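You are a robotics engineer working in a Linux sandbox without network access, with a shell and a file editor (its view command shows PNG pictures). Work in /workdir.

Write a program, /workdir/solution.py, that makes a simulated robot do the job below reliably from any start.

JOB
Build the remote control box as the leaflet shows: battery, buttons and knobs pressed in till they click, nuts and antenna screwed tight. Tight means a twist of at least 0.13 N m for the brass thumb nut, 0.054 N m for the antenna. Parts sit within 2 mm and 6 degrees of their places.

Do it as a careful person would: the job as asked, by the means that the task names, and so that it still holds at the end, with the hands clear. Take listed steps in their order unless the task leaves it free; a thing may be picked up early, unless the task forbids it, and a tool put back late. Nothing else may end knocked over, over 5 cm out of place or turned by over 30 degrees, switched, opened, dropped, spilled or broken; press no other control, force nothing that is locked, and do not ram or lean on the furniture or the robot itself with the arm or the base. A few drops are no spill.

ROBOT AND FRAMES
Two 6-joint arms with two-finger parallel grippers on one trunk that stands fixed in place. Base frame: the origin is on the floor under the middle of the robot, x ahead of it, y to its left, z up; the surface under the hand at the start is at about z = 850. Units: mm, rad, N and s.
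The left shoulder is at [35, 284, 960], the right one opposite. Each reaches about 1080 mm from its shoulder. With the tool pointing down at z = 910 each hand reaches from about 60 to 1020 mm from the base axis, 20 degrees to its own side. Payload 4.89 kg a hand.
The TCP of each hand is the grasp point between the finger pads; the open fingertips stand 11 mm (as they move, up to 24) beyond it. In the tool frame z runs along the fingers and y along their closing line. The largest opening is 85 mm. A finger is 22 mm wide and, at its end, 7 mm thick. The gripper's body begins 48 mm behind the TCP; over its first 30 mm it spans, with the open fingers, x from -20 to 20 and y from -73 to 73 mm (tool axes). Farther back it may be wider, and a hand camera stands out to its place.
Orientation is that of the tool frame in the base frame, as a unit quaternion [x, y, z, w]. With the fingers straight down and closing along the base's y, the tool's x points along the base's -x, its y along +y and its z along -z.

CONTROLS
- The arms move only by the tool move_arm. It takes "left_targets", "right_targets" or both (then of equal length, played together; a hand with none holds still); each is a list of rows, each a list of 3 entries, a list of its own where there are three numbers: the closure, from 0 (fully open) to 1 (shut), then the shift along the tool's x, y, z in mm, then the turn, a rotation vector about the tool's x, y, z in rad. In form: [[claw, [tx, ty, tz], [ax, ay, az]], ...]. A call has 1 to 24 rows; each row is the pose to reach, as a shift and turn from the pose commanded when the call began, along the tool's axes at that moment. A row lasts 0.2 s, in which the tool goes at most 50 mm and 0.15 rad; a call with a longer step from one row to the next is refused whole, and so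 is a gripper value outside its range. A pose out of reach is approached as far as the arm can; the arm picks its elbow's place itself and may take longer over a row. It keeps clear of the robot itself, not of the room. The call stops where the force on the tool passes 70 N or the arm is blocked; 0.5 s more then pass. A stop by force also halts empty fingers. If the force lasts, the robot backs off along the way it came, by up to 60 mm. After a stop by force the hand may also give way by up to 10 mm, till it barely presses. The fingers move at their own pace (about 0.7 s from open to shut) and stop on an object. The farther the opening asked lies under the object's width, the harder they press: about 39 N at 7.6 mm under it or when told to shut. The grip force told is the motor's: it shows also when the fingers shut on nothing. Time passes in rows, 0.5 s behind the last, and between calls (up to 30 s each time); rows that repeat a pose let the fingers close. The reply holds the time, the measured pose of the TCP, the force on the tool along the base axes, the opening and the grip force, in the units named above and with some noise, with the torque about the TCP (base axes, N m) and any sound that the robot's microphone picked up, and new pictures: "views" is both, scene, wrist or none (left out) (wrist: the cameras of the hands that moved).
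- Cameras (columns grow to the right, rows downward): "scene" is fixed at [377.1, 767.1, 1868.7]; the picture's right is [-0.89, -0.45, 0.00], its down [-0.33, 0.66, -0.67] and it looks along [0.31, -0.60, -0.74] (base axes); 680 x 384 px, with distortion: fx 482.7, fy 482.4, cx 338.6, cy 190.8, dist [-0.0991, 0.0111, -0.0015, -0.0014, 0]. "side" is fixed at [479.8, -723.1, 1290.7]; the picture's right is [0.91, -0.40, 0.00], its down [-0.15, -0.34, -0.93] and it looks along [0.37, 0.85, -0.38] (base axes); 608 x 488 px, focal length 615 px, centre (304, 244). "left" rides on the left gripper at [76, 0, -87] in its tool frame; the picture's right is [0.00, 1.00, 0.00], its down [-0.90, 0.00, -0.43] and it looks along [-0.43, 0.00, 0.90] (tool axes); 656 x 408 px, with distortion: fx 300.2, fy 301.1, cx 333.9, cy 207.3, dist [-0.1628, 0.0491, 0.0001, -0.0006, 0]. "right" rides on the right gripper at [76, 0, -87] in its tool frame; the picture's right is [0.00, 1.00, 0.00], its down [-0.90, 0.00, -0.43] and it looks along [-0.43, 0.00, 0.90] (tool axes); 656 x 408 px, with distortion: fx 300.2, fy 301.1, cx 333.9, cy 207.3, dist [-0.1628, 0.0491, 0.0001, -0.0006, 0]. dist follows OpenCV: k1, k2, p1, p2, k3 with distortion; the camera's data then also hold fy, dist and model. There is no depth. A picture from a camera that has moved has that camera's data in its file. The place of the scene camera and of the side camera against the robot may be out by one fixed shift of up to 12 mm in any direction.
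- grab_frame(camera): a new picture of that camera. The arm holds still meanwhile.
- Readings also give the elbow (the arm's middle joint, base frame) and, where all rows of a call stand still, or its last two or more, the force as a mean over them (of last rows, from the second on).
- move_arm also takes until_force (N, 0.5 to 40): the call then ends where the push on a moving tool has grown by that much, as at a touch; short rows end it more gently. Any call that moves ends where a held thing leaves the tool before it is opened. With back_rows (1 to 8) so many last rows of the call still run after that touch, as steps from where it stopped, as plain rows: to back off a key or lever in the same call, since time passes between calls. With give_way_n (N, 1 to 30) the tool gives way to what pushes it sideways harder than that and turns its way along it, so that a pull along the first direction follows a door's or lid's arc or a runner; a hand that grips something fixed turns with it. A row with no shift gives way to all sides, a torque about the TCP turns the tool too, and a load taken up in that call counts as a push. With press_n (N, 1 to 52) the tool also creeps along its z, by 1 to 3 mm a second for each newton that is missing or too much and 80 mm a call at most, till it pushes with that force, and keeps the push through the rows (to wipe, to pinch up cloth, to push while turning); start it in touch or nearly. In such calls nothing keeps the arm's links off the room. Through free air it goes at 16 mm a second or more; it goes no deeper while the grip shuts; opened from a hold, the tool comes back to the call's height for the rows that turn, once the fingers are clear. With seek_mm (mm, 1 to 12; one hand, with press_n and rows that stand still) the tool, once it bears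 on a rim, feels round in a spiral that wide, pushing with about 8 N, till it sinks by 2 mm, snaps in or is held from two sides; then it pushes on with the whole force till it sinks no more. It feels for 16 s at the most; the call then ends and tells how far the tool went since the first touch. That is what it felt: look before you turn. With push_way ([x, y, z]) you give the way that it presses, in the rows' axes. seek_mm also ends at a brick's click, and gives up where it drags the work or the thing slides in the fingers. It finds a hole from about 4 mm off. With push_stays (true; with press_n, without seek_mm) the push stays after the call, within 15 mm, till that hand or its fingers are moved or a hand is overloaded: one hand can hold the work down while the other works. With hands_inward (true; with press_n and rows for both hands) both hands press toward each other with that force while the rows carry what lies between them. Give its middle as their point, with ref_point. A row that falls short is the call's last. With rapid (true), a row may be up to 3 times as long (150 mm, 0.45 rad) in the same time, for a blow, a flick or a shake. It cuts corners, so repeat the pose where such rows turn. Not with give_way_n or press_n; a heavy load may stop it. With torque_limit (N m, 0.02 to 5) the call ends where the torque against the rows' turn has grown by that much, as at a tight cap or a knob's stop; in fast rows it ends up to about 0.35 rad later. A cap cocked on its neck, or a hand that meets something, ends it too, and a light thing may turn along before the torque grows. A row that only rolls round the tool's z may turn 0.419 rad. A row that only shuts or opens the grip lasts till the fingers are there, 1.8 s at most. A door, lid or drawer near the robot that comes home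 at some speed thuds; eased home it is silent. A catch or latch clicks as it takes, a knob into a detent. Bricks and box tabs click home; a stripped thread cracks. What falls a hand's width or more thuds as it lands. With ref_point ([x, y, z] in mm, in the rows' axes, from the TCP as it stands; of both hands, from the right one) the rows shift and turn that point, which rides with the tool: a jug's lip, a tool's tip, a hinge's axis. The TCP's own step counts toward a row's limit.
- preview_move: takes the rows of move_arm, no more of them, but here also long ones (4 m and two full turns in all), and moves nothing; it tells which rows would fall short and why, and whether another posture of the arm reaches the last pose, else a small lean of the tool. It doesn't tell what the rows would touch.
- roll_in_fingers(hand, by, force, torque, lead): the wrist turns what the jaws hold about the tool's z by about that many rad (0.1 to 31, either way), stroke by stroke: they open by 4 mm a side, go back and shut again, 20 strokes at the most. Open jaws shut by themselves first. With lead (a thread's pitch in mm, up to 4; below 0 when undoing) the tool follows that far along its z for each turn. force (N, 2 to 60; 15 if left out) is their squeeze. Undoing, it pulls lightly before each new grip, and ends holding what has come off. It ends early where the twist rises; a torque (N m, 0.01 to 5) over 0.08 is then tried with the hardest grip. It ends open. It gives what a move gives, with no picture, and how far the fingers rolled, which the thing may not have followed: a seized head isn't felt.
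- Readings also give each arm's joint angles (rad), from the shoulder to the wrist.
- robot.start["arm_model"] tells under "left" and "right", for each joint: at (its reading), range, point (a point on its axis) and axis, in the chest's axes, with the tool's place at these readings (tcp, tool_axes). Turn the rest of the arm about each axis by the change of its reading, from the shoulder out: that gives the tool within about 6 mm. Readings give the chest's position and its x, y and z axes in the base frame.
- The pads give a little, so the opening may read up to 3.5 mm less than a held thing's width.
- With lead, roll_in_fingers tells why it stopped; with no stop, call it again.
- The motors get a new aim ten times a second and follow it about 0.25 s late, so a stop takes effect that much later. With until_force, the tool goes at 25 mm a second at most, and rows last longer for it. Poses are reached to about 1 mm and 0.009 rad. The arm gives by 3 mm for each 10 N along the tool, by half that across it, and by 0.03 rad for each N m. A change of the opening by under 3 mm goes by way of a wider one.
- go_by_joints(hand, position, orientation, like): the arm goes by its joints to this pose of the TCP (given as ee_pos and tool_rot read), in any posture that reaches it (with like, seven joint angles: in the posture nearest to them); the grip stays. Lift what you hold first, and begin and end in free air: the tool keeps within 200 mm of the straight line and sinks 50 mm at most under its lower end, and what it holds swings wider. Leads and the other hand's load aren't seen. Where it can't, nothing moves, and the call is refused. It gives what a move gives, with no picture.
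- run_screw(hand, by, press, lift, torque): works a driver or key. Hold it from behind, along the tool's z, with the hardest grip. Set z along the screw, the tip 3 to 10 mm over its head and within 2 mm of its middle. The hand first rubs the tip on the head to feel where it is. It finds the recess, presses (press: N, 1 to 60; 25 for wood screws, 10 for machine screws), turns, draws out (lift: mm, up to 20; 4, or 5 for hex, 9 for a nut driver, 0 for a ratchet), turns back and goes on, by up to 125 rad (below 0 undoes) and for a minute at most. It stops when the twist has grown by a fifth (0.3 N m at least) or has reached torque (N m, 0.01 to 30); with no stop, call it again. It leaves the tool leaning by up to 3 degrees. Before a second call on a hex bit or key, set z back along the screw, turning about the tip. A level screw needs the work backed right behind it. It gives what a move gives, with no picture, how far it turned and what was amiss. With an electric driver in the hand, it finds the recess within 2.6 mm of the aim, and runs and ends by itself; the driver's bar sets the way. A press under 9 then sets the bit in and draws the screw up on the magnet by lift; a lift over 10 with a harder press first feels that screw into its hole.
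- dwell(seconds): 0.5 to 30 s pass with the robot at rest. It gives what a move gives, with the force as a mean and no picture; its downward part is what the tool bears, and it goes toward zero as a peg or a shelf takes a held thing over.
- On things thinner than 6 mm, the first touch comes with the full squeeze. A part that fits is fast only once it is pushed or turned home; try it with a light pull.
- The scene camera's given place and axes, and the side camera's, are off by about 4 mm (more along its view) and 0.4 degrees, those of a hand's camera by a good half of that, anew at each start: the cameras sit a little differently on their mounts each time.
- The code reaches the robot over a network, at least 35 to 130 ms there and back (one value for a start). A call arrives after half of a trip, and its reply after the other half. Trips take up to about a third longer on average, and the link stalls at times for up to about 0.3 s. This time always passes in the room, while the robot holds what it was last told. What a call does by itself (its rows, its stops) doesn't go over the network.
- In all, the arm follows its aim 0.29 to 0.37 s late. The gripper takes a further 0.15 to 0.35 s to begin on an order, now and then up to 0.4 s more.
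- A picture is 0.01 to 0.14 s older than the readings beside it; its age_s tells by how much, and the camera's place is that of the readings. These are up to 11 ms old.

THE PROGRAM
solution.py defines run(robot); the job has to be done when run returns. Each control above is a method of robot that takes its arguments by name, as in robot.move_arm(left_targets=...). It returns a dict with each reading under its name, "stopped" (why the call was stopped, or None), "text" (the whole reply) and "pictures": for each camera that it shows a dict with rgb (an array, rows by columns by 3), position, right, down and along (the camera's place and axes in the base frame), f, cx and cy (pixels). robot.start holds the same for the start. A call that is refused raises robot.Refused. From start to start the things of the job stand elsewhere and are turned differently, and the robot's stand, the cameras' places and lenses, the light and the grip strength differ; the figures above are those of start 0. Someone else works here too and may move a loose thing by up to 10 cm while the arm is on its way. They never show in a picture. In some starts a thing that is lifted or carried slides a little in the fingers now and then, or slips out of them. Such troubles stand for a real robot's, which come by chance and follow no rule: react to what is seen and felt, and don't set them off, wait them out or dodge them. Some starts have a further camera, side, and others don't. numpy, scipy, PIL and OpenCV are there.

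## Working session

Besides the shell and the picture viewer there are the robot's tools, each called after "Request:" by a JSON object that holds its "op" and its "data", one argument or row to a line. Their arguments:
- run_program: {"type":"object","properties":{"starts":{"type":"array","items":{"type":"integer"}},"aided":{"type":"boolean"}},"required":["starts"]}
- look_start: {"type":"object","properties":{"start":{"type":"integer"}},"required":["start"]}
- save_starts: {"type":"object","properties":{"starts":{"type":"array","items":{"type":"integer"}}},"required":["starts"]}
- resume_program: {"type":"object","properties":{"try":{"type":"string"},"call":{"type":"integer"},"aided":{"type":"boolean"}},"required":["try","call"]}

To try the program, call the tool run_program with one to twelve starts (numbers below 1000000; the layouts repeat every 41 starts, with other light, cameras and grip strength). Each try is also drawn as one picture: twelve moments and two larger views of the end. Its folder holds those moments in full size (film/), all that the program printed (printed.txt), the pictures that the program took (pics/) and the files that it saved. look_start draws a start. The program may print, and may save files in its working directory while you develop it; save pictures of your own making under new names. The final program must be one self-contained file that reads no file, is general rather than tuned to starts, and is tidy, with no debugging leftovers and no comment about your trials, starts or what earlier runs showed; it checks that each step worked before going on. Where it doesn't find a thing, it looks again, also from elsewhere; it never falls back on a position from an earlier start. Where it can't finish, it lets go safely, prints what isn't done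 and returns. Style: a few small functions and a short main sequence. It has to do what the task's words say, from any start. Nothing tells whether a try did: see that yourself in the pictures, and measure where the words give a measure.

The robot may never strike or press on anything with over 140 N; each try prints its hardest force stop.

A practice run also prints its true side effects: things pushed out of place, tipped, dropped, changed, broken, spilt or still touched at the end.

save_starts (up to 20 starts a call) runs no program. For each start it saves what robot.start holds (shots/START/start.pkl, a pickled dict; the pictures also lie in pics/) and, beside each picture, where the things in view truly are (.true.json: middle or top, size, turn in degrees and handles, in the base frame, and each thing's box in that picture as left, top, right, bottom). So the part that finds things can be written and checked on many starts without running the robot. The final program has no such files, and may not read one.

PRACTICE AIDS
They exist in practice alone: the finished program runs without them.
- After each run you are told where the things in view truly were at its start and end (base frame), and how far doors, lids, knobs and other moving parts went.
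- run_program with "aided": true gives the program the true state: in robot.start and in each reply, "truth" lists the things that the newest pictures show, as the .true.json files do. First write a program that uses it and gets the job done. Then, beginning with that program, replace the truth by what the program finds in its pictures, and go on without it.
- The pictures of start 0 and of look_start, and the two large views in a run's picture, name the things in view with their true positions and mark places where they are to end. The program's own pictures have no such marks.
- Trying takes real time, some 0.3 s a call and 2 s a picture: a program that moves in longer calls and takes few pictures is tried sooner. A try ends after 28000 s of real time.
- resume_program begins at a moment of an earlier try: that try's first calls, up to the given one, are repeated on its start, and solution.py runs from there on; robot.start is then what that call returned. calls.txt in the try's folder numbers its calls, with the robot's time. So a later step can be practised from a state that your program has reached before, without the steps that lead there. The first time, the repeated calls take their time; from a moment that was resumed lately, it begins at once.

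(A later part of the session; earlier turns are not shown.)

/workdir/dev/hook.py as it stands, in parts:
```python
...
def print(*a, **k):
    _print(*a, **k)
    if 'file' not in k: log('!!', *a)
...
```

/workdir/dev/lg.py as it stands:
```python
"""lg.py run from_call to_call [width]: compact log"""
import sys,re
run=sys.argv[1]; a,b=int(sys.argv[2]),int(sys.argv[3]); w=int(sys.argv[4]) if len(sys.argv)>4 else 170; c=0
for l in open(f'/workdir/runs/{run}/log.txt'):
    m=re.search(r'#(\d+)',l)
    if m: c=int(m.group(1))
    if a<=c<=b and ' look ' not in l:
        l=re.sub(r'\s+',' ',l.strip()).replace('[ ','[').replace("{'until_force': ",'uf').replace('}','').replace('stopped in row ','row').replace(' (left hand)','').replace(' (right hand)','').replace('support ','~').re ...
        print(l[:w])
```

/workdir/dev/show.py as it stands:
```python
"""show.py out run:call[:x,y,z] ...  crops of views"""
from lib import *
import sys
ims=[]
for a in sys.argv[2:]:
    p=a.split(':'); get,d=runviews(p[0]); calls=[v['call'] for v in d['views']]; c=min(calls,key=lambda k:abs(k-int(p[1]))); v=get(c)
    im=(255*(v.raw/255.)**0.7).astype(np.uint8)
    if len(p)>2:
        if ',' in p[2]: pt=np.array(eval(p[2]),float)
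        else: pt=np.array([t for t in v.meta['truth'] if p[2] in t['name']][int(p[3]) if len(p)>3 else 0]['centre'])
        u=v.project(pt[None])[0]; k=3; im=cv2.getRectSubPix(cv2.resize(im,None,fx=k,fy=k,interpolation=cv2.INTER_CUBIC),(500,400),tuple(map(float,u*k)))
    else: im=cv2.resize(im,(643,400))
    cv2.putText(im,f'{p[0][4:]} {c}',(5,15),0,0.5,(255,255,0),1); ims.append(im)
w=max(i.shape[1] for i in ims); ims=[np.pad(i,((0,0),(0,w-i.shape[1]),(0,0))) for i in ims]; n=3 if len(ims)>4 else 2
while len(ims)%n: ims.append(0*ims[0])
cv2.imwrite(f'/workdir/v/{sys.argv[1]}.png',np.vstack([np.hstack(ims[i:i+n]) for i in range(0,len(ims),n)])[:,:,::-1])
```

```bash
cd /workdir && python3 dev/lg.py 020_start20 456 470 170 | grep -v '^#' ; python3 dev/lg.py 020_start20 490 516 170 | cut -c1-330; cd dev; python3 show.py a 020_start20:459 020_start20:492 020_start20:502 020_start20:504 020_start20:507 020_start20:511
```

```text
< recover +2s cpu 0.0
> install #456 t1190 knob (51, 6, 61)
> measure_box #456 t1190 (-45, 45)
~measure_box closed case [-0. -0.5 -0. ] T0 0.57
< measure_box +7s cpu 9.2
> look_closely #460 t1197
< look_closely +23s cpu 1.0 knob [387.3 -68.6 -0. ] T0 (err [0.8 0.7 -0.1] tt0) up 1.00
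> next_move #467 t1220 (51, 6, 61)
< next_move +0s cpu 0.3 right cost 6 direct True T5/5 opening 34
> pick #467 t1220
~pick knob [387.3 -68.6 -0. ] T0 (err [0.9 0.6 -0.1] tt0) 0.73
#490 t1273 r 1r c1.00 p [45.4 4.7 969.5] T10.0 Y-30 f [-0.9 -0.3 0.4] tz -0.01 g0.0 31.6
< press_home +8s cpu 0.2
< install +84s cpu 13.2
> install #490 t1273 knob (30, -32, 61)
> survey #490 t1273 knob
#491 t1278 r 20r c1.00 p [50.2 10.4 1052.7] T14.6 Y122 f [-0.3 0.5 -0.8] tz -0.01 g0.0 31.8
#493 t1280 r 5r c1.00 p [200.3 -30.4 1061.2] T0.2 Y123 f [0.1 -0.9 -0.3] tz 0.02 g0.0 31.5
#495 t1282 r 6r c1.00 p [381.2 -28.9 1059.6] T0.4 Y120 f [-0.2 0. 0.1] tz -0.02 g0.0 31.6
#497 t1284 r 6r c1.00 p [348.4 161.2 1061.9] T0.5 Y104 f [-0.7 -0.6 0. ] tz 0.02 g0.0 31.4
< survey +11s cpu 33.3 knob [69.5 -1.3 58. ] T0 (err [2. 0. -0.1] tt0); knob [287.9 2.6 19.2] T87 (err [-144.2 -157. -46.5] tt0)
> look_closely #498 t1284
#499 t1318 r 13r c1.00 p [78.3 -1.9 1008.8] T4.8 Y172 f [0. 0.5 -0.1] tz -0.05 g0.0 31.3
#501 t1322 r 14r c1.00 p [76.9 -2.7 1007.6] T4.7 Y73 f [0.6 0.4 -0.4] tz 0.0 g0.0 30.9
< look_closely +37s cpu 13.4 knob [70.1 -2.2 58. ] T0 (err [0.9 0.2 -0.1] tt0) up 1.00
> next_move #502 t1322 (30, -32, 61)
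< next_move +0s cpu 2.3 left cost 23 direct True T0/0 opening 34
> pick #502 t1322
#503 t1342 r 22r c1.00 p [867.4 135.4 1120.3] T0.2 Y90 f [0.3 0.4 -0.1] tz 0.02 g0.0 31.9
#504 t1347 l 20r c0.60 p [62.8 2.6 972.5] T0.0 Y99 f [0.1 -1. -0.2] tz 0.05 g34.0 0.2
#505 t1348 l 1r c0.60 p [62.4 2.4 972.7] T0.0 Y99 f [0. -0.9 -0.9] tz 0.01 g34.0 0.1
~pick knob [70.4 -2.8 58. ] T0 (err [0.3 0.4 -0.1] tt0) 0.58
#507 t1350 l 6r c0.60 uf6 p [64.5 1.4 945.3] T0.0 Y99 f [-0.2 -0.2 0.3] tz 0.01 g34.0 0.0
#508 t1352 l 3r c0.60 uf6 p [64.6 1. 936.8] T0.0 Y99 f [0. 0. 0.1] tz 0.01 g34.0 0.1
#509 t1353 l 1r c1.00 p [62.8 -1.3 937.3] T0.3 Y99 f [-0.6 8.4 0.5] tz 0.1 g19.8 38.8
< pick +32s cpu 0.9
#510 t1356 l 7r c1.00 p [63.2 -0.8 939.6] T0.4 Y99 f [-0.3 5.7 -2.6] tz 0.03 g19.8 38.6
#511 t1356 l 1r c1.00 p [63.2 -0.9 939.3] T0.3 Y99 f [-3.6 5.6 2. ] tz 0.08 g19.8 38.7
#512 t1359 l 1r c0.69 p [63. -1.6 938.6] T0.3 Y99 f [-0.4 0.6 0.2] tz 0.03 g25.6 0.1
#513 t1360 l 1r c0.69 p [65.4 -0. 961.3] T0.4 Y99 f [-0.6 -0.4 0.3] tz 0.01 g25.6 0.0
!! trouble: what looked like a knob is fast on the box
> recover #513 t1360
#514 t1361 l 1r c0.63 p [65.4 -0.1 961.6] T0.4 Y99 f [-0.5 0.1 0. ] tz 0.0 g31.7 0.0
#515 t1362 l 2r c0.63 p [65.2 -0.2 1010.5] T0.4 Y99 f [0.5 -0.6 -0.3] tz 0.03 g31.7 0.2
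< recover +2s cpu 0.0
> install #515 t1362 knob (30, -32, 61)
> measure_box #515 t1362 (-45, 45)
#516 t1367 l 20r c0.63 p [28.7 -724.7 1121.1] T0.3 Y90 f [0.5 0.3 0.2] tz 0.0 g31.7 0.1
```

View /workdir/v/a.png

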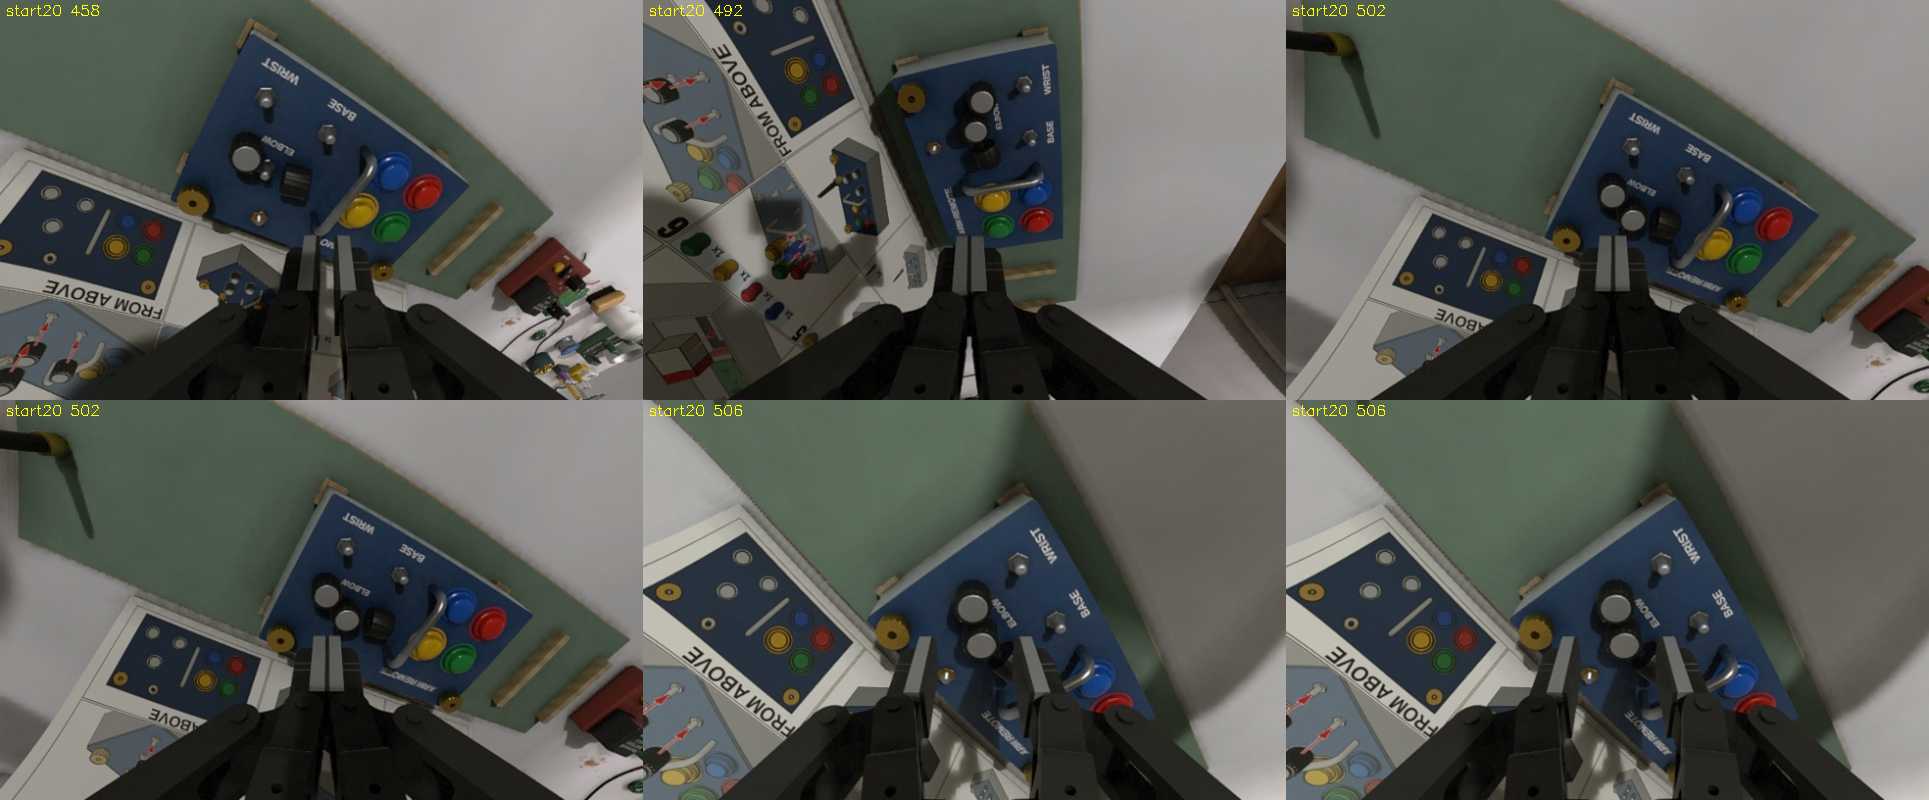

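```bash
cd /workdir && python3 dev/lg.py 020_start14 302 412 150 | grep -v 'c0.69\|^> look\|^> next\|^> surv' | cut -c1-150 | head -90
```

```text
< insert +10s cpu 1.1
> press_home #302 t753 knob (30, -32, 61)
< press_home +0s cpu 0.0
< install +42s cpu 9.2
> install #302 t753 knob (72, -32, 61)
< survey +13s cpu 33.2 antenna [284.1 4.2 9. ] T0 (err [0.7 -1.1 -0.5] tt0)
< survey +36s cpu 7.9 antenna [284.1 4.2 9. ] T0 (err [0.7 -1.1 -0.5] tt0); knob [-9.8 -71.7 18.9] T87 (err [8.1 58.2 -49.7] tt0)
< look_closely +22s cpu 17.8 []
< survey +32s cpu 22.5 antenna [284.1 4.2 9. ] T0 (err [0.7 -1.1 -0.5] tt0)
< survey +40s cpu 28.6 antenna [284.1 4.2 9. ] T0 (err [0.7 -1.1 -0.5] tt0); knob [-122.1 67.2 9. ] T0 (err [-1.6 -4.2 -0.1] tt0)
< look_closely +42s cpu 15.1 knob [-125.2 66. 9. ] T0 (err [-0.3 -1.1 -0.1] tt0) up 1.00
< next_move +0s cpu 11.6 None
> drag_out #340 t936
#341 t964 l 1r c1.00 p [-109. 39.5 951.6] T20.0 Y117 f [0.4 0. -0.3] tz 0.0 g0.1 22.2
#342 t968 l 13r c1.00 p [-128.9 58.7 917.2] T39.9 Y-165 f [-0.9 0.8 0.6] tz -0.01 g0.1 22.5
#343 t971 l 16r c1.00 uf3 p [-129. 58.9 900.5] T40.0 Y-165 f [0.3 0.2 0.4] tz 0.01 g0.1 21.1 row13: TOUCH
#344 t973 l 9r c1.00 uf7 p [-139.8 56.3 900. ] T40.0 Y-165 f [-0.9 0.9 -0.7] tz 0.02 g0.1 23.0 row7: TOUCH
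#345 t974 l 1r c1.00 p [-137. 51.3 925. ] T40.0 Y-165 f [-0.2 0.1 0.1] tz -0.02 g0.1 22.5
< drag_out +38s cpu 0.5
#346 t978 l 12r c1.00 p [-132.2 39.3 953.9] T19.8 Y118 f [0.6 -0.1 0.6] tz 0.01 g0.1 21.6
#348 t982 l 14r c1.00 p [-132.5 39.9 953.9] T20.0 Y22 f [0.9 0.5 0.4] tz 0.0 g0.1 22.3
< look_closely +7s cpu 16.1 []
#350 t999 l 2r c1.00 p [-113.6 35.1 953.5] T20.0 Y21 f [-0.5 0. 0.3] tz 0.03 g0.1 22.2
#352 t1003 l 14r c1.00 p [-113. 35.2 953.7] T19.8 Y117 f [-0.6 0.2 -0.2] tz 0.01 g0.1 22.1
< look_closely +21s cpu 13.6 knob [-124.6 66.2 9. ] T0 (err [-0.5 -0.6 -0.1] tt0) up 1.00
< next_move +0s cpu 10.5 None
> drag_out #353 t1003
#354 t1028 l 1r c1.00 p [-113. 35.2 953.8] T19.8 Y117 f [-0.3 0.7 -0.4] tz 0.01 g0.1 22.5
#355 t1031 l 12r c1.00 p [-129.9 56.4 919. ] T40.0 Y-165 f [0.4 0.4 0.1] tz -0.02 g0.1 22.6
#356 t1035 l 17r c1.00 uf3 p [-128.7 56.9 900.8] T40.1 Y-165 f [1.4 -0.1 0.3] tz 0.0 g0.1 21.1 row15: TOUCH
#357 t1038 l 9r c1.00 uf7 p [-152.6 63. 900. ] T40.1 Y-165 f [0.5 0.3 -0.7] tz 0.02 g0.1 22.2
#358 t1039 l 1r c1.00 p [-146.2 48.6 924.4] T40.0 Y-165 f [-0.7 -0.9 -0.2] tz 0.01 g0.1 22.3
< drag_out +36s cpu 0.4
#359 t1042 l 12r c1.00 p [-131. 41.5 954. ] T19.7 Y118 f [0.7 -0.8 -0.5] tz 0.02 g0.1 22.1
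#361 t1046 l 14r c1.00 p [-131.3 41.4 953.8] T19.8 Y22 f [-0.6 1.2 0.4] tz -0.02 g0.1 22.5
< look_closely +7s cpu 16.8 knob [-124.7 66.1 9. ] T0 (err [-0.5 -0.5 -0.1] tt0) up 1.00
< next_move +0s cpu 11.6 None
> drag_out #362 t1046
#363 t1076 l 1r c1.00 p [-131.3 41.4 953.6] T19.8 Y22 f [-0.1 0.2 -0.6] tz 0.02 g0.1 22.2
#364 t1078 l 5r c1.00 p [-129. 57.5 918.8] T40.0 Y15 f [0.8 -0.1 -0.1] tz -0.03 g0.1 22.4
#365 t1081 l 17r c1.00 uf3 p [-128.9 57.7 900.8] T40.1 Y15 f [0.3 0.3 0.3] tz 0.01 g0.1 21.5 row16: TOUCH
#366 t1084 l 9r c1.00 uf7 p [-152.9 63.8 899.8] T40.0 Y15 f [0.3 -0.1 0.7] tz 0.0 g0.1 22.5
#367 t1085 l 1r c1.00 p [-146.5 50.4 923.9] T40.1 Y15 f [-1.1 -1. -0.4] tz 0.02 g0.1 22.1
< drag_out +39s cpu 0.3
#368 t1087 l 5r c1.00 p [-131.1 43. 954.4] T20.3 Y22 f [-0.4 0.1 0.5] tz 0.01 g0.1 22.6
#370 t1091 l 14r c1.00 p [-131.3 42.8 953.3] T19.9 Y119 f [-0.4 0.5 0.8] tz -0.01 g0.1 22.6
< look_closely +6s cpu 12.9 knob [-124.7 66.1 9. ] T0 (err [-0.5 -0.5 -0.1] tt0) up 1.00
< next_move +0s cpu 10.9 None
> drag_out #371 t1091
#372 t1116 l 1r c1.00 p [-131.3 42.8 953.3] T19.8 Y119 f [0. 0. 0.1] tz -0.01 g0.1 23.0
#373 t1119 l 12r c1.00 p [-128.8 58.3 918.7] T40.0 Y-165 f [-0.2 0.1 -0.6] tz 0.0 g0.1 22.5
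#374 t1123 l 17r c1.00 uf3 p [-128.6 58.1 900.6] T40.0 Y-165 f [0.1 0. 0.8] tz 0.0 g0.1 21.0 row15: TOUCH
#375 t1126 l 9r c1.00 uf7 p [-152.1 64.1 899.8] T40.1 Y-165 f [-0.6 0.9 0.3] tz 0.0 g0.1 22.6
#376 t1127 l 1r c1.00 p [-145.6 50.3 925.9] T40.1 Y-165 f [-1. -0.4 0.4] tz 0.01 g0.1 22.2
< drag_out +36s cpu 0.5
#377 t1130 l 12r c1.00 p [-131.1 42. 953.6] T19.8 Y119 f [1. 0.1 0. ] tz -0.03 g0.1 22.9
#379 t1134 l 14r c1.00 p [-130.9 42.8 953. ] T19.7 Y22 f [0.1 -0.3 -0.2] tz -0.05 g0.1 22.4
< look_closely +7s cpu 10.6 knob [-124.7 66.3 9. ] T0 (err [-0.4 -0.7 -0.1] tt0) up 1.00
< next_move +0s cpu 6.5 None
> drag_out #380 t1134
#381 t1153 l 1r c1.00 p [-130.9 42.8 953.2] T19.7 Y22 f [0.6 -0.2 -0.3] tz 0.0 g0.1 22.2
#382 t1155 l 5r c1.00 p [-128.9 58.8 918.8] T40.0 Y15 f [0. -0.4 0.1] tz 0.0 g0.1 22.6
#383 t1158 l 17r c1.00 uf3 p [-128.4 58.7 900.6] T39.9 Y15 f [-0.3 1.4 0.4] tz 0.02 g0.1 21.4 row16: TOUCH
#384 t1161 l 9r c1.00 uf7 p [-152.1 65.4 899.5] T40.0 Y15 f [0.2 -0.1 -0.5] tz 0.0 g0.1 22.5
#385 t1162 l 1r c1.00 p [-145. 49.3 924. ] T40.0 Y16 f [-0.2 -0.4 -1. ] tz -0.01 g0.1 21.9
< drag_out +28s cpu 0.5
#386 t1164 l 5r c1.00 p [-131. 42.9 954.3] T20.1 Y22 f [-0.1 0. -0.6] tz -0.04 g0.1 22.7
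#388 t1168 l 14r c1.00 p [-130.6 43.3 953.3] T20.0 Y118 f [0.1 0.3 0.4] tz -0.03 g0.1 22.1
< look_closely +6s cpu 11.2 []
#390 t1180 l 2r c1.00 p [-110.2 38. 953.3] T20.0 Y118 f [0.2 -1. -0.1] tz 0.01 g0.1 22.8
#392 t1184 l 14r c1.00 p [-111.2 38.5 953.6] T19.9 Y21 f [0. 0.5 0.4] tz 0.02 g0.1 22.4
< look_closely +16s cpu 13.9 knob [-123.9 66.5 9. ] T0 (err [0.2 -0.4 -0.1] tt0) up 1.00
< next_move +0s cpu 10.5 None
> drag_out #393 t1184
#394 t1210 l 1r c1.00 p [-111.2 38.4 953.5] T19.9 Y21 f [0.1 -0.6 -0.5] tz -0.02 g0.1 22.3
#395 t1216 l 24r c1.00 p [-129.1 57.4 917.7] T44.9 Y-165 f [0. 0.2 0.5] tz -0.01 g0.1 22.1
#396 t1220 l 16r c1.00 uf3 p [-129. 57.5 900. ] T44.8 Y-165 f [-0.2 -0.2 0.8] tz 0.04 g0.1 21.3 row15: TOUCH
#397 t1222 l 9r c1.00 uf7 p [-152.1 64.1 899.1] T44.8 Y-165 f [-0.1 -0.2 -0.5] tz 0.01 g0.1 22.3
#398 t1223 l 1r c1.00 p [-149. 56.1 924.8] T44.8 Y-165 f [0.2 -0.4 0.8] tz 0.01 g0.1 22.0
< drag_out +39s cpu 0.8
#399 t1226 l 12r c1.00 p [-129.9 43.9 953.2] T20.0 Y118 f [0.3 0.1 0. ] tz -0.01 g0.1 22.3
#401 t1230 l 14r c1.00 p [-129.8 44.1 953.2] T19.9 Y22 f [1.5 0.7 0.4] tz 0.02 g0.1 21.9
< look_closely +7s cpu 20.2 []
#403 t1252 l 2r c1.00 p [-110.7 38.4 952.8] T20.0 Y21 f [0.7 -0.5 -0.1] tz 0.02 g0.1 22.0
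#405 t1256 l 14r c1.00 p [-110.8 38.3 953.8] T19.8 Y117 f [0.4 -0.5 -0.5] tz -0.01 g0.1 22.9
< look_closely +25s cpu 19.5 knob [-123.4 66.4 9. ] T0 (err [-0.2 -0.6 -0.1] tt0) up 1.00
< next_move +0s cpu 13.7 None
> drag_out #406 t1256
#407 t1287 l 1r c1.00 p [-110.8 38.3 953.7] T19.9 Y117 f [-0.7 -0.5 0.5] tz -0.01 g0.1 22.4
#408 t1290 l 12r c1.00 p [-128.5 57.6 917.9] T45.1 Y-165 f [0.4 -0.3 0.9] tz 0.03 g0.1 22.3
```

```bash
cd /workdir && grep -n '!!' -B14 runs/020_start60/log.txt | python3 -c "
import sys,re
for l in sys.stdin: print(re.sub(r'\s+',' ',l)[:190])"; grep '!!\|^> install\|^< next_move\|^> start_t\|^> tigh' runs/020_start60/log.txt | cut -c1-120 | head -30
```

```text
324- #208 t587 l 13r c0.69 {'rapid': True} p [-72.6 46.5 940.9] tilt 15.2 yaw 140 f [ 0. 0.2 -0.3] tz -0.01 gap 26.1 0.1 
325- #209 t591 l 13r c1.00 {'rapid': True, 'torque_limit': 0.14} p [-87.5 38.5 940.6] tilt 14.9 yaw -0 f [ 1.4 -2.5 -0.3] tz 0.04 gap 18.2 24.8 
326- #210 t595 l 13r c0.69 {'rapid': True} p [-73.7 46.1 940.3] tilt 14.9 yaw 140 f [ 0.5 -0.7 -0.4] tz 0.02 gap 26.5 0.1 
327- #211 t598 l 13r c1.00 {'rapid': True, 'torque_limit': 0.14} p [-87.1 38.5 939.9] tilt 15.2 yaw -1 f [-0.8 -2.3 -0.6] tz -0.03 gap 18.1 25.1 
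328- #212 t602 l 13r c0.69 {'rapid': True} p [-73.5 46.3 939.8] tilt 15.0 yaw 140 f [0.6 0. 0.1] tz 0.01 gap 26.2 0.0 
329- #213 t606 l 13r c1.00 {'rapid': True, 'torque_limit': 0.14} p [-87.3 38.8 939.6] tilt 15.1 yaw -0 f [-1.1 -2.5 -0.1] tz -0.01 gap 18.1 24.8 
330- #214 t610 l 13r c0.69 {'rapid': True} p [-72.7 47.1 940.6] tilt 15.1 yaw 140 f [-0.5 0.2 -1.1] tz 0.01 gap 26.2 0.0 
331- #215 t614 l 13r c1.00 {'rapid': True, 'torque_limit': 0.14} p [-87.6 38.4 940.6] tilt 14.8 yaw -0 f [0.9 2.2 0.5] tz -0.02 gap 17.8 24.9 
332- #216 t617 l 13r c0.69 {'rapid': True} p [-72.5 46.4 941.4] tilt 15.0 yaw 140 f [ 0.7 0.8 -0.4] tz 0.01 gap 26.3 0.1 
333- #217 t620 l 13r c1.00 {'rapid': True, 'torque_limit': 0.14} p [-74. 40.8 941.5] tilt 14.6 yaw 105 f [-2.5 0.1 0.7] tz -0.07 gap 17.6 24.7 stopped in row 5 (left hand): the torque grew b
334- #218 t622 l 4r c0.69 {'rapid': True} p [-72.2 47.1 942.3] tilt 14.7 yaw 136 f [ 0.1 0. -0.5] tz 0.0 gap 25.8 0.1 
335- #219 t626 l 13r c1.00 {'rapid': True, 'torque_limit': 0.14} p [-87.9 37.8 944.4] tilt 14.6 yaw 1 f [-4.4 1.2 4.8] tz -0.03 gap 0.0 14.9 
336- #220 t628 l 1r c0.69 p [-88. 37.7 944.6] tilt 14.6 yaw 1 f [0. 0. 0.3] tz -0.02 gap 26.0 0.1 
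337- #221 t629 l 1r c0.69 p [-87.4 39.1 960.4] tilt 14.6 yaw 1 f [ 0. -0.4 0.1] tz 0.03 gap 26.0 0.0 
338:!! trouble: the nut did not screw down 
-- 
766- #478 t1294 r 17r c0.89 {'rapid': True, 'torque_limit': 0.07} p [ 37. 42.9 943.1] tilt 0.2 yaw -45 f [-3.4 -2.7 -0.1] tz 0.01 gap 14.5 14.2 
767- #479 t1299 r 17r c0.75 {'rapid': True} p [ 36.5 41.9 943. ] tilt 0.3 yaw -90 f [-0.8 0.9 0.4] tz 0.0 gap 20.9 0.0 
768- #480 t1303 r 17r c0.89 {'rapid': True, 'torque_limit': 0.07} p [ 37.3 42.2 942.3] tilt 0.3 yaw -45 f [ 3.2 -0.2 2.6] tz 0.01 gap 14.4 14.5 
769- #481 t1307 r 13r c0.75 {'rapid': True} p [ 35.3 42.3 942. ] tilt 0.1 yaw 175 f [-0.1 -0.1 -0.6] tz -0.01 gap 20.8 0.0 
770- #482 t1311 r 13r c0.89 {'rapid': True, 'torque_limit': 0.07} p [ 37.5 42.7 941.4] tilt 0.1 yaw -45 f [-2.1 -1.6 1.6] tz 0.03 gap 15.0 13.9 
771- #483 t1315 r 17r c0.75 {'rapid': True} p [ 37.4 42. 941.1] tilt 0.3 yaw -90 f [0.4 0.5 0. ] tz -0.02 gap 21.5 0.0 
772- #484 t1318 r 17r c0.89 {'rapid': True, 'torque_limit': 0.07} p [ 35.8 43.3 940.9] tilt 0.1 yaw 105 f [-2.2 0. -0.1] tz -0.05 gap 15.0 13.9 stopped in row 12 (right hand): the torque gre
773- #485 t1320 r 4r c0.75 {'rapid': True} p [ 36. 42.1 941. ] tilt 0.1 yaw 155 f [-0.4 -0.7 0.3] tz 0.02 gap 21.1 0.0 
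774- #486 t1322 r 11r c0.89 {'rapid': True, 'torque_limit': 0.07} p [ 36. 42.3 940.9] tilt 0.1 yaw 147 f [-0.6 -0.2 1.2] tz -0.05 gap 14.3 13.6 stopped in row 4 (right hand): the torque grew
775-< tighten +47s cpu 0.3 
776- #487 t1324 r 1r c0.75 p [ 36. 42.3 940.9] tilt 0.2 yaw 148 f [-0.3 0.3 0. ] tz 0.01 gap 20.6 0.0 
777- #488 t1325 r 2r c0.75 p [ 47.6 40.8 1013.8] tilt 0.2 yaw 148 f [ 0. 0.2 -0.7] tz -0.01 gap 20.6 0.1 
778-< install +105s cpu 18.5 
779- #489 t1330 r 21r c0.75 p [ 819.7 125. 1119.6] tilt 0.2 yaw 90 f [ 0. 0.3 -1.1] tz 0.01 gap 20.6 0.0 
780:!! the box is built 
> install #25 t57 battery (40, -7.8, 12)
< next_move +0s cpu 2.9 right cost 6 direct False tilt 4/0 opening 40
< next_move +0s cpu 3.2 left cost 7 direct False tilt 1/0 opening 62
< next_move +0s cpu 2.9 left cost 6 direct False tilt 1/0 opening 62
< next_move +0s cpu 0.4 right cost 12 direct True tilt 0/0 opening 40
> install #95 t272 panel (0, 0, 58)
< next_move +0s cpu 0.3 left cost 7 direct True tilt 5/5 opening 20
> install #122 t321 nut (82, 43, 58)
< next_move +0s cpu 5.3 right cost 37 direct True tilt 0/0 opening 34
> start_thread #135 t358 (82, 43, 58)
> tighten #142 t368 (82, 43, 58)
> install #160 t438 nut (-82, 43, 58)
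< next_move +0s cpu 6.9 left cost 81 direct True tilt 15/15 opening 34
> start_thread #173 t480 (-82, 43, 58)
> tighten #185 t495 (-82, 43, 58)
!! trouble: the nut did not screw down
> install #223 t632 nut (-82, 43, 58)
< next_move +0s cpu 8.0 left cost 77 direct True tilt 15/15 opening 34
> tighten #261 t806 (-82, 43, 58)
> install #267 t816 yellow button (-26, 6, 38)
< next_move +0s cpu 0.8 right cost 13 direct True tilt 10/10 opening 42
> install #290 t875 blue button (-26, -32, 38)
< next_move +0s cpu 0.3 left cost 10 direct True tilt 0/0 opening 42
> install #313 t922 green button (-62, 6, 38)
< next_move +0s cpu 0.4 left cost 7 direct True tilt 0/0 opening 42
> install #337 t974 red button (-62, -32, 38)
< next_move +0s cpu 13.1 right cost 43 direct False tilt 28/60 opening 42.0
< next_move +0s cpu 0.4 left cost 7 direct True tilt 0/0 opening 42
> install #377 t1078 knob (51, 6, 61)
< next_move +0s cpu 0.3 right cost 3 direct True tilt 0/0 opening 34
```

```bash
cd /workdir && python3 dev/lg.py 020_start60 164 208 130 | sed "s/{'rapid': True//; s/, 'torque_limit'//"; python3 dev/lg.py 020_start60 224 267 150 | sed "s/{'rapid': True//; s/, 'torque_limit'//" | grep -v 'c0.6.\b.*g2[0-9]\.. 0\.[0-9]$' | cut -c1-150
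```

```text
< look_closely +6s cpu 7.6 nut [231.9 56. 9. ] T0 (err [0.8 0.3 -0. ] tt0) up 1.00
> next_move #164 t444 (-82, 43, 58)
< next_move +0s cpu 6.9 left cost 81 direct True T15/15 opening 34
> pick #164 t444
#165 t463 r 17r c0.69 p [817. 127. 1119.6] T0.2 Y90 f [0.1 0.4 0.7] tz -0.02 g26.4 0.1
#166 t468 l 23r c0.60 p [234.4 49. 924.6] T15.0 Y56 f [0.3 -0.2 0. ] tz -0.02 g34.0 0.1
#167 t469 l 1r c0.60 p [234.4 49. 924.6] T15.0 Y56 f [0. -0.1 0.4] tz 0.01 g34.0 0.0
~pick nut [232.2 54.8 9. ] T0 (err [-0.3 0.9 -0. ] tt0) 0.64
#169 t471 l 6r c0.60 uf6 p [234.5 48.9 897.3] T15.0 Y56 f [-0.7 0. -0.1] tz 0.02 g34.0 0.1
#170 t473 l 3r c0.60 uf6 p [234.4 48.9 889.4] T15.0 Y56 f [0.2 -0.4 -1. ] tz 0.02 g34.0 0.1
#171 t474 l 1r c1.00 p [234.4 48.9 889.3] T15.0 Y56 f [0.4 0. 0.6] tz -0.02 g19.2 24.6
< pick +30s cpu 0.8
#172 t475 l 1r c1.00 p [234.1 48.9 904.5] T15.0 Y56 f [0.1 -0.2 -0.3] tz -0.03 g19.2 24.9
#173 t480 l 18r c1.00 p [-76.3 39.7 950.6] T15.0 Y110 f [0.3 0.1 -1.1] tz 0.0 g19.2 24.2
> start_thread #173 t480 (-82, 43, 58)
#174 t481 l 2r c1.00  p [-75.8 40.5 949.9] T15.1 Y120 f [-0.6 0.3 -0.5] tz -0.01 g19.2 24.6
> line_up #174 t481 (-82, 43, 58)
~line_up nut [-82.4 41.5 69.6] T0 (err [-1.2 -0.1 -0.4] tt0) 0.6
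~line_up closed case [0.7 -1.2 -0.5] T0 0.73
< line_up +0s cpu 0.5 move [-2.36 -1.09 -11.38] box [811.73 65.72 850. ] held at [1.9 0. 30.9]
#176 t483 l 1r c1.00 p [-74. 41. 945.1] T15.1 Y120 f [-0.3 0.5 -0.1] tz -0.02 g18.0 25.1
#177 t484 l 8r c1.00 uf3 p [-73.8 41.1 944.2] T15.1 Y120 f [-0.4 0. 0. ] tz -0.06 g18.0 25.2 row4: TOUCH
#178 t485 l 1r c1.00 p [-73.7 41.2 951.2] T15.1 Y120 f [0.9 0.1 0.3] tz 0.02 g18.0 24.5
> line_up #178 t485 (-82, 43, 58)
~line_up nut [-82.1 42.5 69.5] T0 (err [-1. 0.3 0.5] tt1) 0.6
~line_up closed case [-0.6 -0.2 -0.6] T0 0.73
< line_up +0s cpu 0.5 move [-1.38 -0.19 -10.62] box [811.95 66.27 850. ] held at [2.2 0. 32.2]
#180 t487 l 1r c1.00 p [-72.5 40.5 946.6] T15.1 Y120 f [0.1 -0.3 -0.4] tz 0.04 g18.0 24.5
#181 t488 l 8r c1.00 uf3 p [-72.7 41.3 944.6] T15.1 Y120 f [-0.2 -0.3 -2.4] tz -0.02 g18.0 24.7 row3: TOUCH
#182 t489 l 1r c1.00 p [-72.7 41.3 944.6] T15.0 Y120 f [-1.9 -2.8 1. ] tz 0.03 g18.0 24.7
#183 t492 l 12r c1.00  p [-87.9 37.1 944.4] T15.2 Y0 f [6.2 -5. 2.1] tz 0.08 g18.0 25.1
#184 t494 l 7r c1.00 p [-87.7 36.6 945.7] T15.2 Y-0 f [2.4 -3.5 -3.4] tz 0.01 g18.0 25.0
#185 t495 l 1r c1.00 p [-87.9 36.9 945.2] T15.2 Y-0 f [4.6 -4.6 1.7] tz 0.04 g18.0 24.5
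< start_thread +15s cpu 1.1
> tighten #185 t495 (-82, 43, 58)
#186 t500 l 13r c0.69  p [-72.9 44.8 945.2] T15.0 Y140 f [1.3 -0.6 -0.5] tz -0.01 g26.2 0.1
#187 t504 l 13r c1.00 : 0.14 p [-87.5 37.5 944.5] T15.6 Y-0 f [4.1 -4.6 1.7] tz 0.06 g18.0 25.6
#188 t508 l 13r c0.69  p [-72.7 45.1 943.8] T15.0 Y140 f [1. -0.5 -0.6] tz 0.0 g26.4 0.0
#189 t512 l 13r c1.00 : 0.14 p [-87.6 37.6 943.3] T15.0 Y-0 f [4.1 -0.9 -0.3] tz 0.05 g17.7 24.8
#190 t516 l 13r c0.69  p [-73. 46.1 944. ] T15.1 Y140 f [-0.3 0. -0.1] tz -0.03 g26.4 0.0
#191 t520 l 13r c1.00 : 0.14 p [-87.8 37.8 943.1] T15.2 Y-0 f [-1.1 -1.5 1.9] tz -0.04 g17.7 24.9
#192 t524 l 13r c0.69  p [-72.4 45.6 942.7] T15.1 Y140 f [-0.5 0.2 0. ] tz -0.01 g26.2 0.0
#193 t528 l 13r c1.00 : 0.14 p [-88.1 37.5 942.9] T15.0 Y-0 f [4.6 0.3 -0.3] tz 0.04 g18.3 24.9
#194 t532 l 13r c0.69  p [-73.4 47.6 942. ] T14.8 Y140 f [1.2 0.2 -1. ] tz 0.01 g26.4 0.1
#195 t536 l 13r c1.00 : 0.14 p [-87.8 37.9 941.9] T14.9 Y-0 f [0.3 0.8 0.2] tz 0.0 g18.1 25.0
#196 t540 l 13r c0.69  p [-72.9 46.5 943.1] T14.9 Y140 f [0.5 -0.5 -1. ] tz -0.03 g26.4 0.0
#197 t544 l 13r c1.00 : 0.14 p [-87.2 37.9 942.2] T15.0 Y-0 f [-0.9 -0.1 0.6] tz 0.03 g18.2 25.2
#198 t548 l 13r c0.69  p [-72.5 45.6 942.6] T15.1 Y140 f [1. -0.3 -0.3] tz 0.0 g26.3 0.1
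#199 t552 l 13r c1.00 : 0.14 p [-87.6 37.9 942. ] T15.2 Y-0 f [0.8 -2.8 0.2] tz 0.01 g18.0 24.3
#200 t556 l 13r c0.69  p [-73. 46.5 942.1] T14.9 Y140 f [-0.5 0. -0.4] tz 0.0 g26.3 0.1
#201 t560 l 13r c1.00 : 0.14 p [-87.9 37.8 941.5] T15.1 Y-0 f [-1. -1. 3.4] tz -0.02 g17.9 24.2
#202 t564 l 13r c0.69  p [-73. 46.1 941.8] T15.3 Y140 f [-0.2 0. 0.4] tz 0.01 g26.3 0.1
#203 t567 l 13r c1.00 : 0.14 p [-87.4 38.3 941. ] T15.1 Y-1 f [-3.9 0.9 1.5] tz -0.02 g18.2 25.1
#204 t571 l 13r c0.69  p [-72.1 45.6 941.2] T14.9 Y140 f [-0.6 -0.6 0. ] tz -0.02 g26.3 0.0
#205 t575 l 13r c1.00 : 0.14 p [-87.6 38. 940. ] T15.1 Y-0 f [-0.7 -1.3 -0.1] tz -0.03 g18.1 24.4
#206 t579 l 13r c0.69  p [-72. 46.1 940.6] T14.8 Y140 f [-1.1 0.6 -0.9] tz 0.04 g26.2 0.0
#207 t582 l 13r c1.00 : 0.14 p [-87.9 37.4 940.7] T15.0 Y-0 f [4.2 0.5 0.2] tz 0.08 g17.7 25.2
#208 t587 l 13r c0.69  p [-72.6 46.5 940.9] T15.2 Y140 f [0. 0.2 -0.3] tz -0.01 g26.1 0.1
#224 t637 l 21r c0.62 p [-26.6 -725.6 1118.4] T0.3 Y90 f [0.3 -0.1 0.1] tz 0.01 g32.3 0.0
~measure_box closed case [-0.3 1.1 -0. ] T0 0.63
< measure_box +14s cpu 4.6
> survey #228 t645 nut
< survey +13s cpu 35.3 green button [182.7 -74.7 9. ] T0 (err [0.5 0.4 -0.3] tt0); blue button [267.8 -62.1 9. ] T0 (err [-0.1 0.6 -0.2] tt0); knob [3
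> look_closely #236 t658
#238 t697 l 24r c0.62 p [-125.1 43. 955.3] T10.0 Y-39 f [-0.3 0.2 -0.4] tz 0.0 g32.3 0.1
#239 t698 l 1r c0.62 p [-125.4 42.9 955.7] T10.1 Y-39 f [0.3 -0.2 0.5] tz -0.01 g32.3 0.0
#241 t702 l 15r c0.62 p [-124.2 42.1 955.4] T9.8 Y71 f [-0.1 0.1 0.9] tz 0.01 g32.3 0.2
#243 t706 l 15r c0.62 p [-123.7 42.4 955.4] T10.0 Y-179 f [0.6 -0.2 0.1] tz 0.02 g32.3 0.1
< look_closely +48s cpu 28.9 []
> look_closely #244 t706
#245 t740 l 22r c0.62 p [-22. -726.3 1121. ] T0.2 Y90 f [0.4 -0.1 0.5] tz 0.01 g32.3 0.1
< look_closely +51s cpu 24.4 nut [-81.5 43.3 58. ] T0 (err [0.4 0.1 -0. ] tt0) up 1.00
> next_move #252 t757 (-82, 43, 58)
< next_move +0s cpu 8.0 left cost 77 direct True T15/15 opening 34
> pick #252 t757
#254 t798 l 21r c0.60 p [-74.8 40.3 969.8] T14.9 Y111 f [0.6 -0.7 -0.7] tz 0.04 g34.0 0.0
#255 t798 l 1r c0.60 p [-74.9 40.2 970.1] T15.0 Y110 f [-0.2 0.4 -1.1] tz 0.03 g34.0 0.1
~pick nut [-81. 42.6 58. ] T0 (err [-0.5 0.3 -0. ] tt0) 0.65
#257 t800 l 6r c0.60 uf6 p [-75.7 40.7 944.1] T15.0 Y110 f [0.1 0.2 0.4] tz 0.0 g34.0 0.1
#258 t802 l 3r c0.60 uf6 p [-76.8 40.1 936.5] T15.0 Y110 f [-0.3 1.2 -0.9] tz 0.04 g34.0 0.1
#259 t803 l 1r c1.00 p [-76.6 40.4 936.6] T15.2 Y110 f [1.3 -1.3 0.4] tz -0.05 g18.6 24.7
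< pick +46s cpu 0.7
#260 t806 l 7r c1.00 p [-76.4 40.4 938.8] T15.1 Y110 f [-0.9 -0.9 -3.8] tz -0.01 g18.6 24.9
#261 t806 l 1r c1.00 p [-76.8 40.4 937. ] T15.2 Y110 f [0.3 0.4 -2.7] tz -0.05 g18.6 24.7
> tighten #261 t806 (-82, 43, 58)
#263 t810 l 13r c1.00 : 0.14 p [-75.6 41.9 937.7] T15.4 Y127 f [2.1 -2.1 0.2] tz 0.01 g18.7 24.4 row4: the torque grew b
#265 t814 l 14r c1.00 : 0.14 p [-76.4 42.7 937.4] T15.4 Y132 f [1.8 -1.5 -0.5] tz -0.22 g18.4 24.8 row4: the torque grew
< tighten +8s cpu 0.1
< install +185s cpu 102.3
> install #267 t816 yellow button (-26, 6, 38)
> look_closely #267 t816
```

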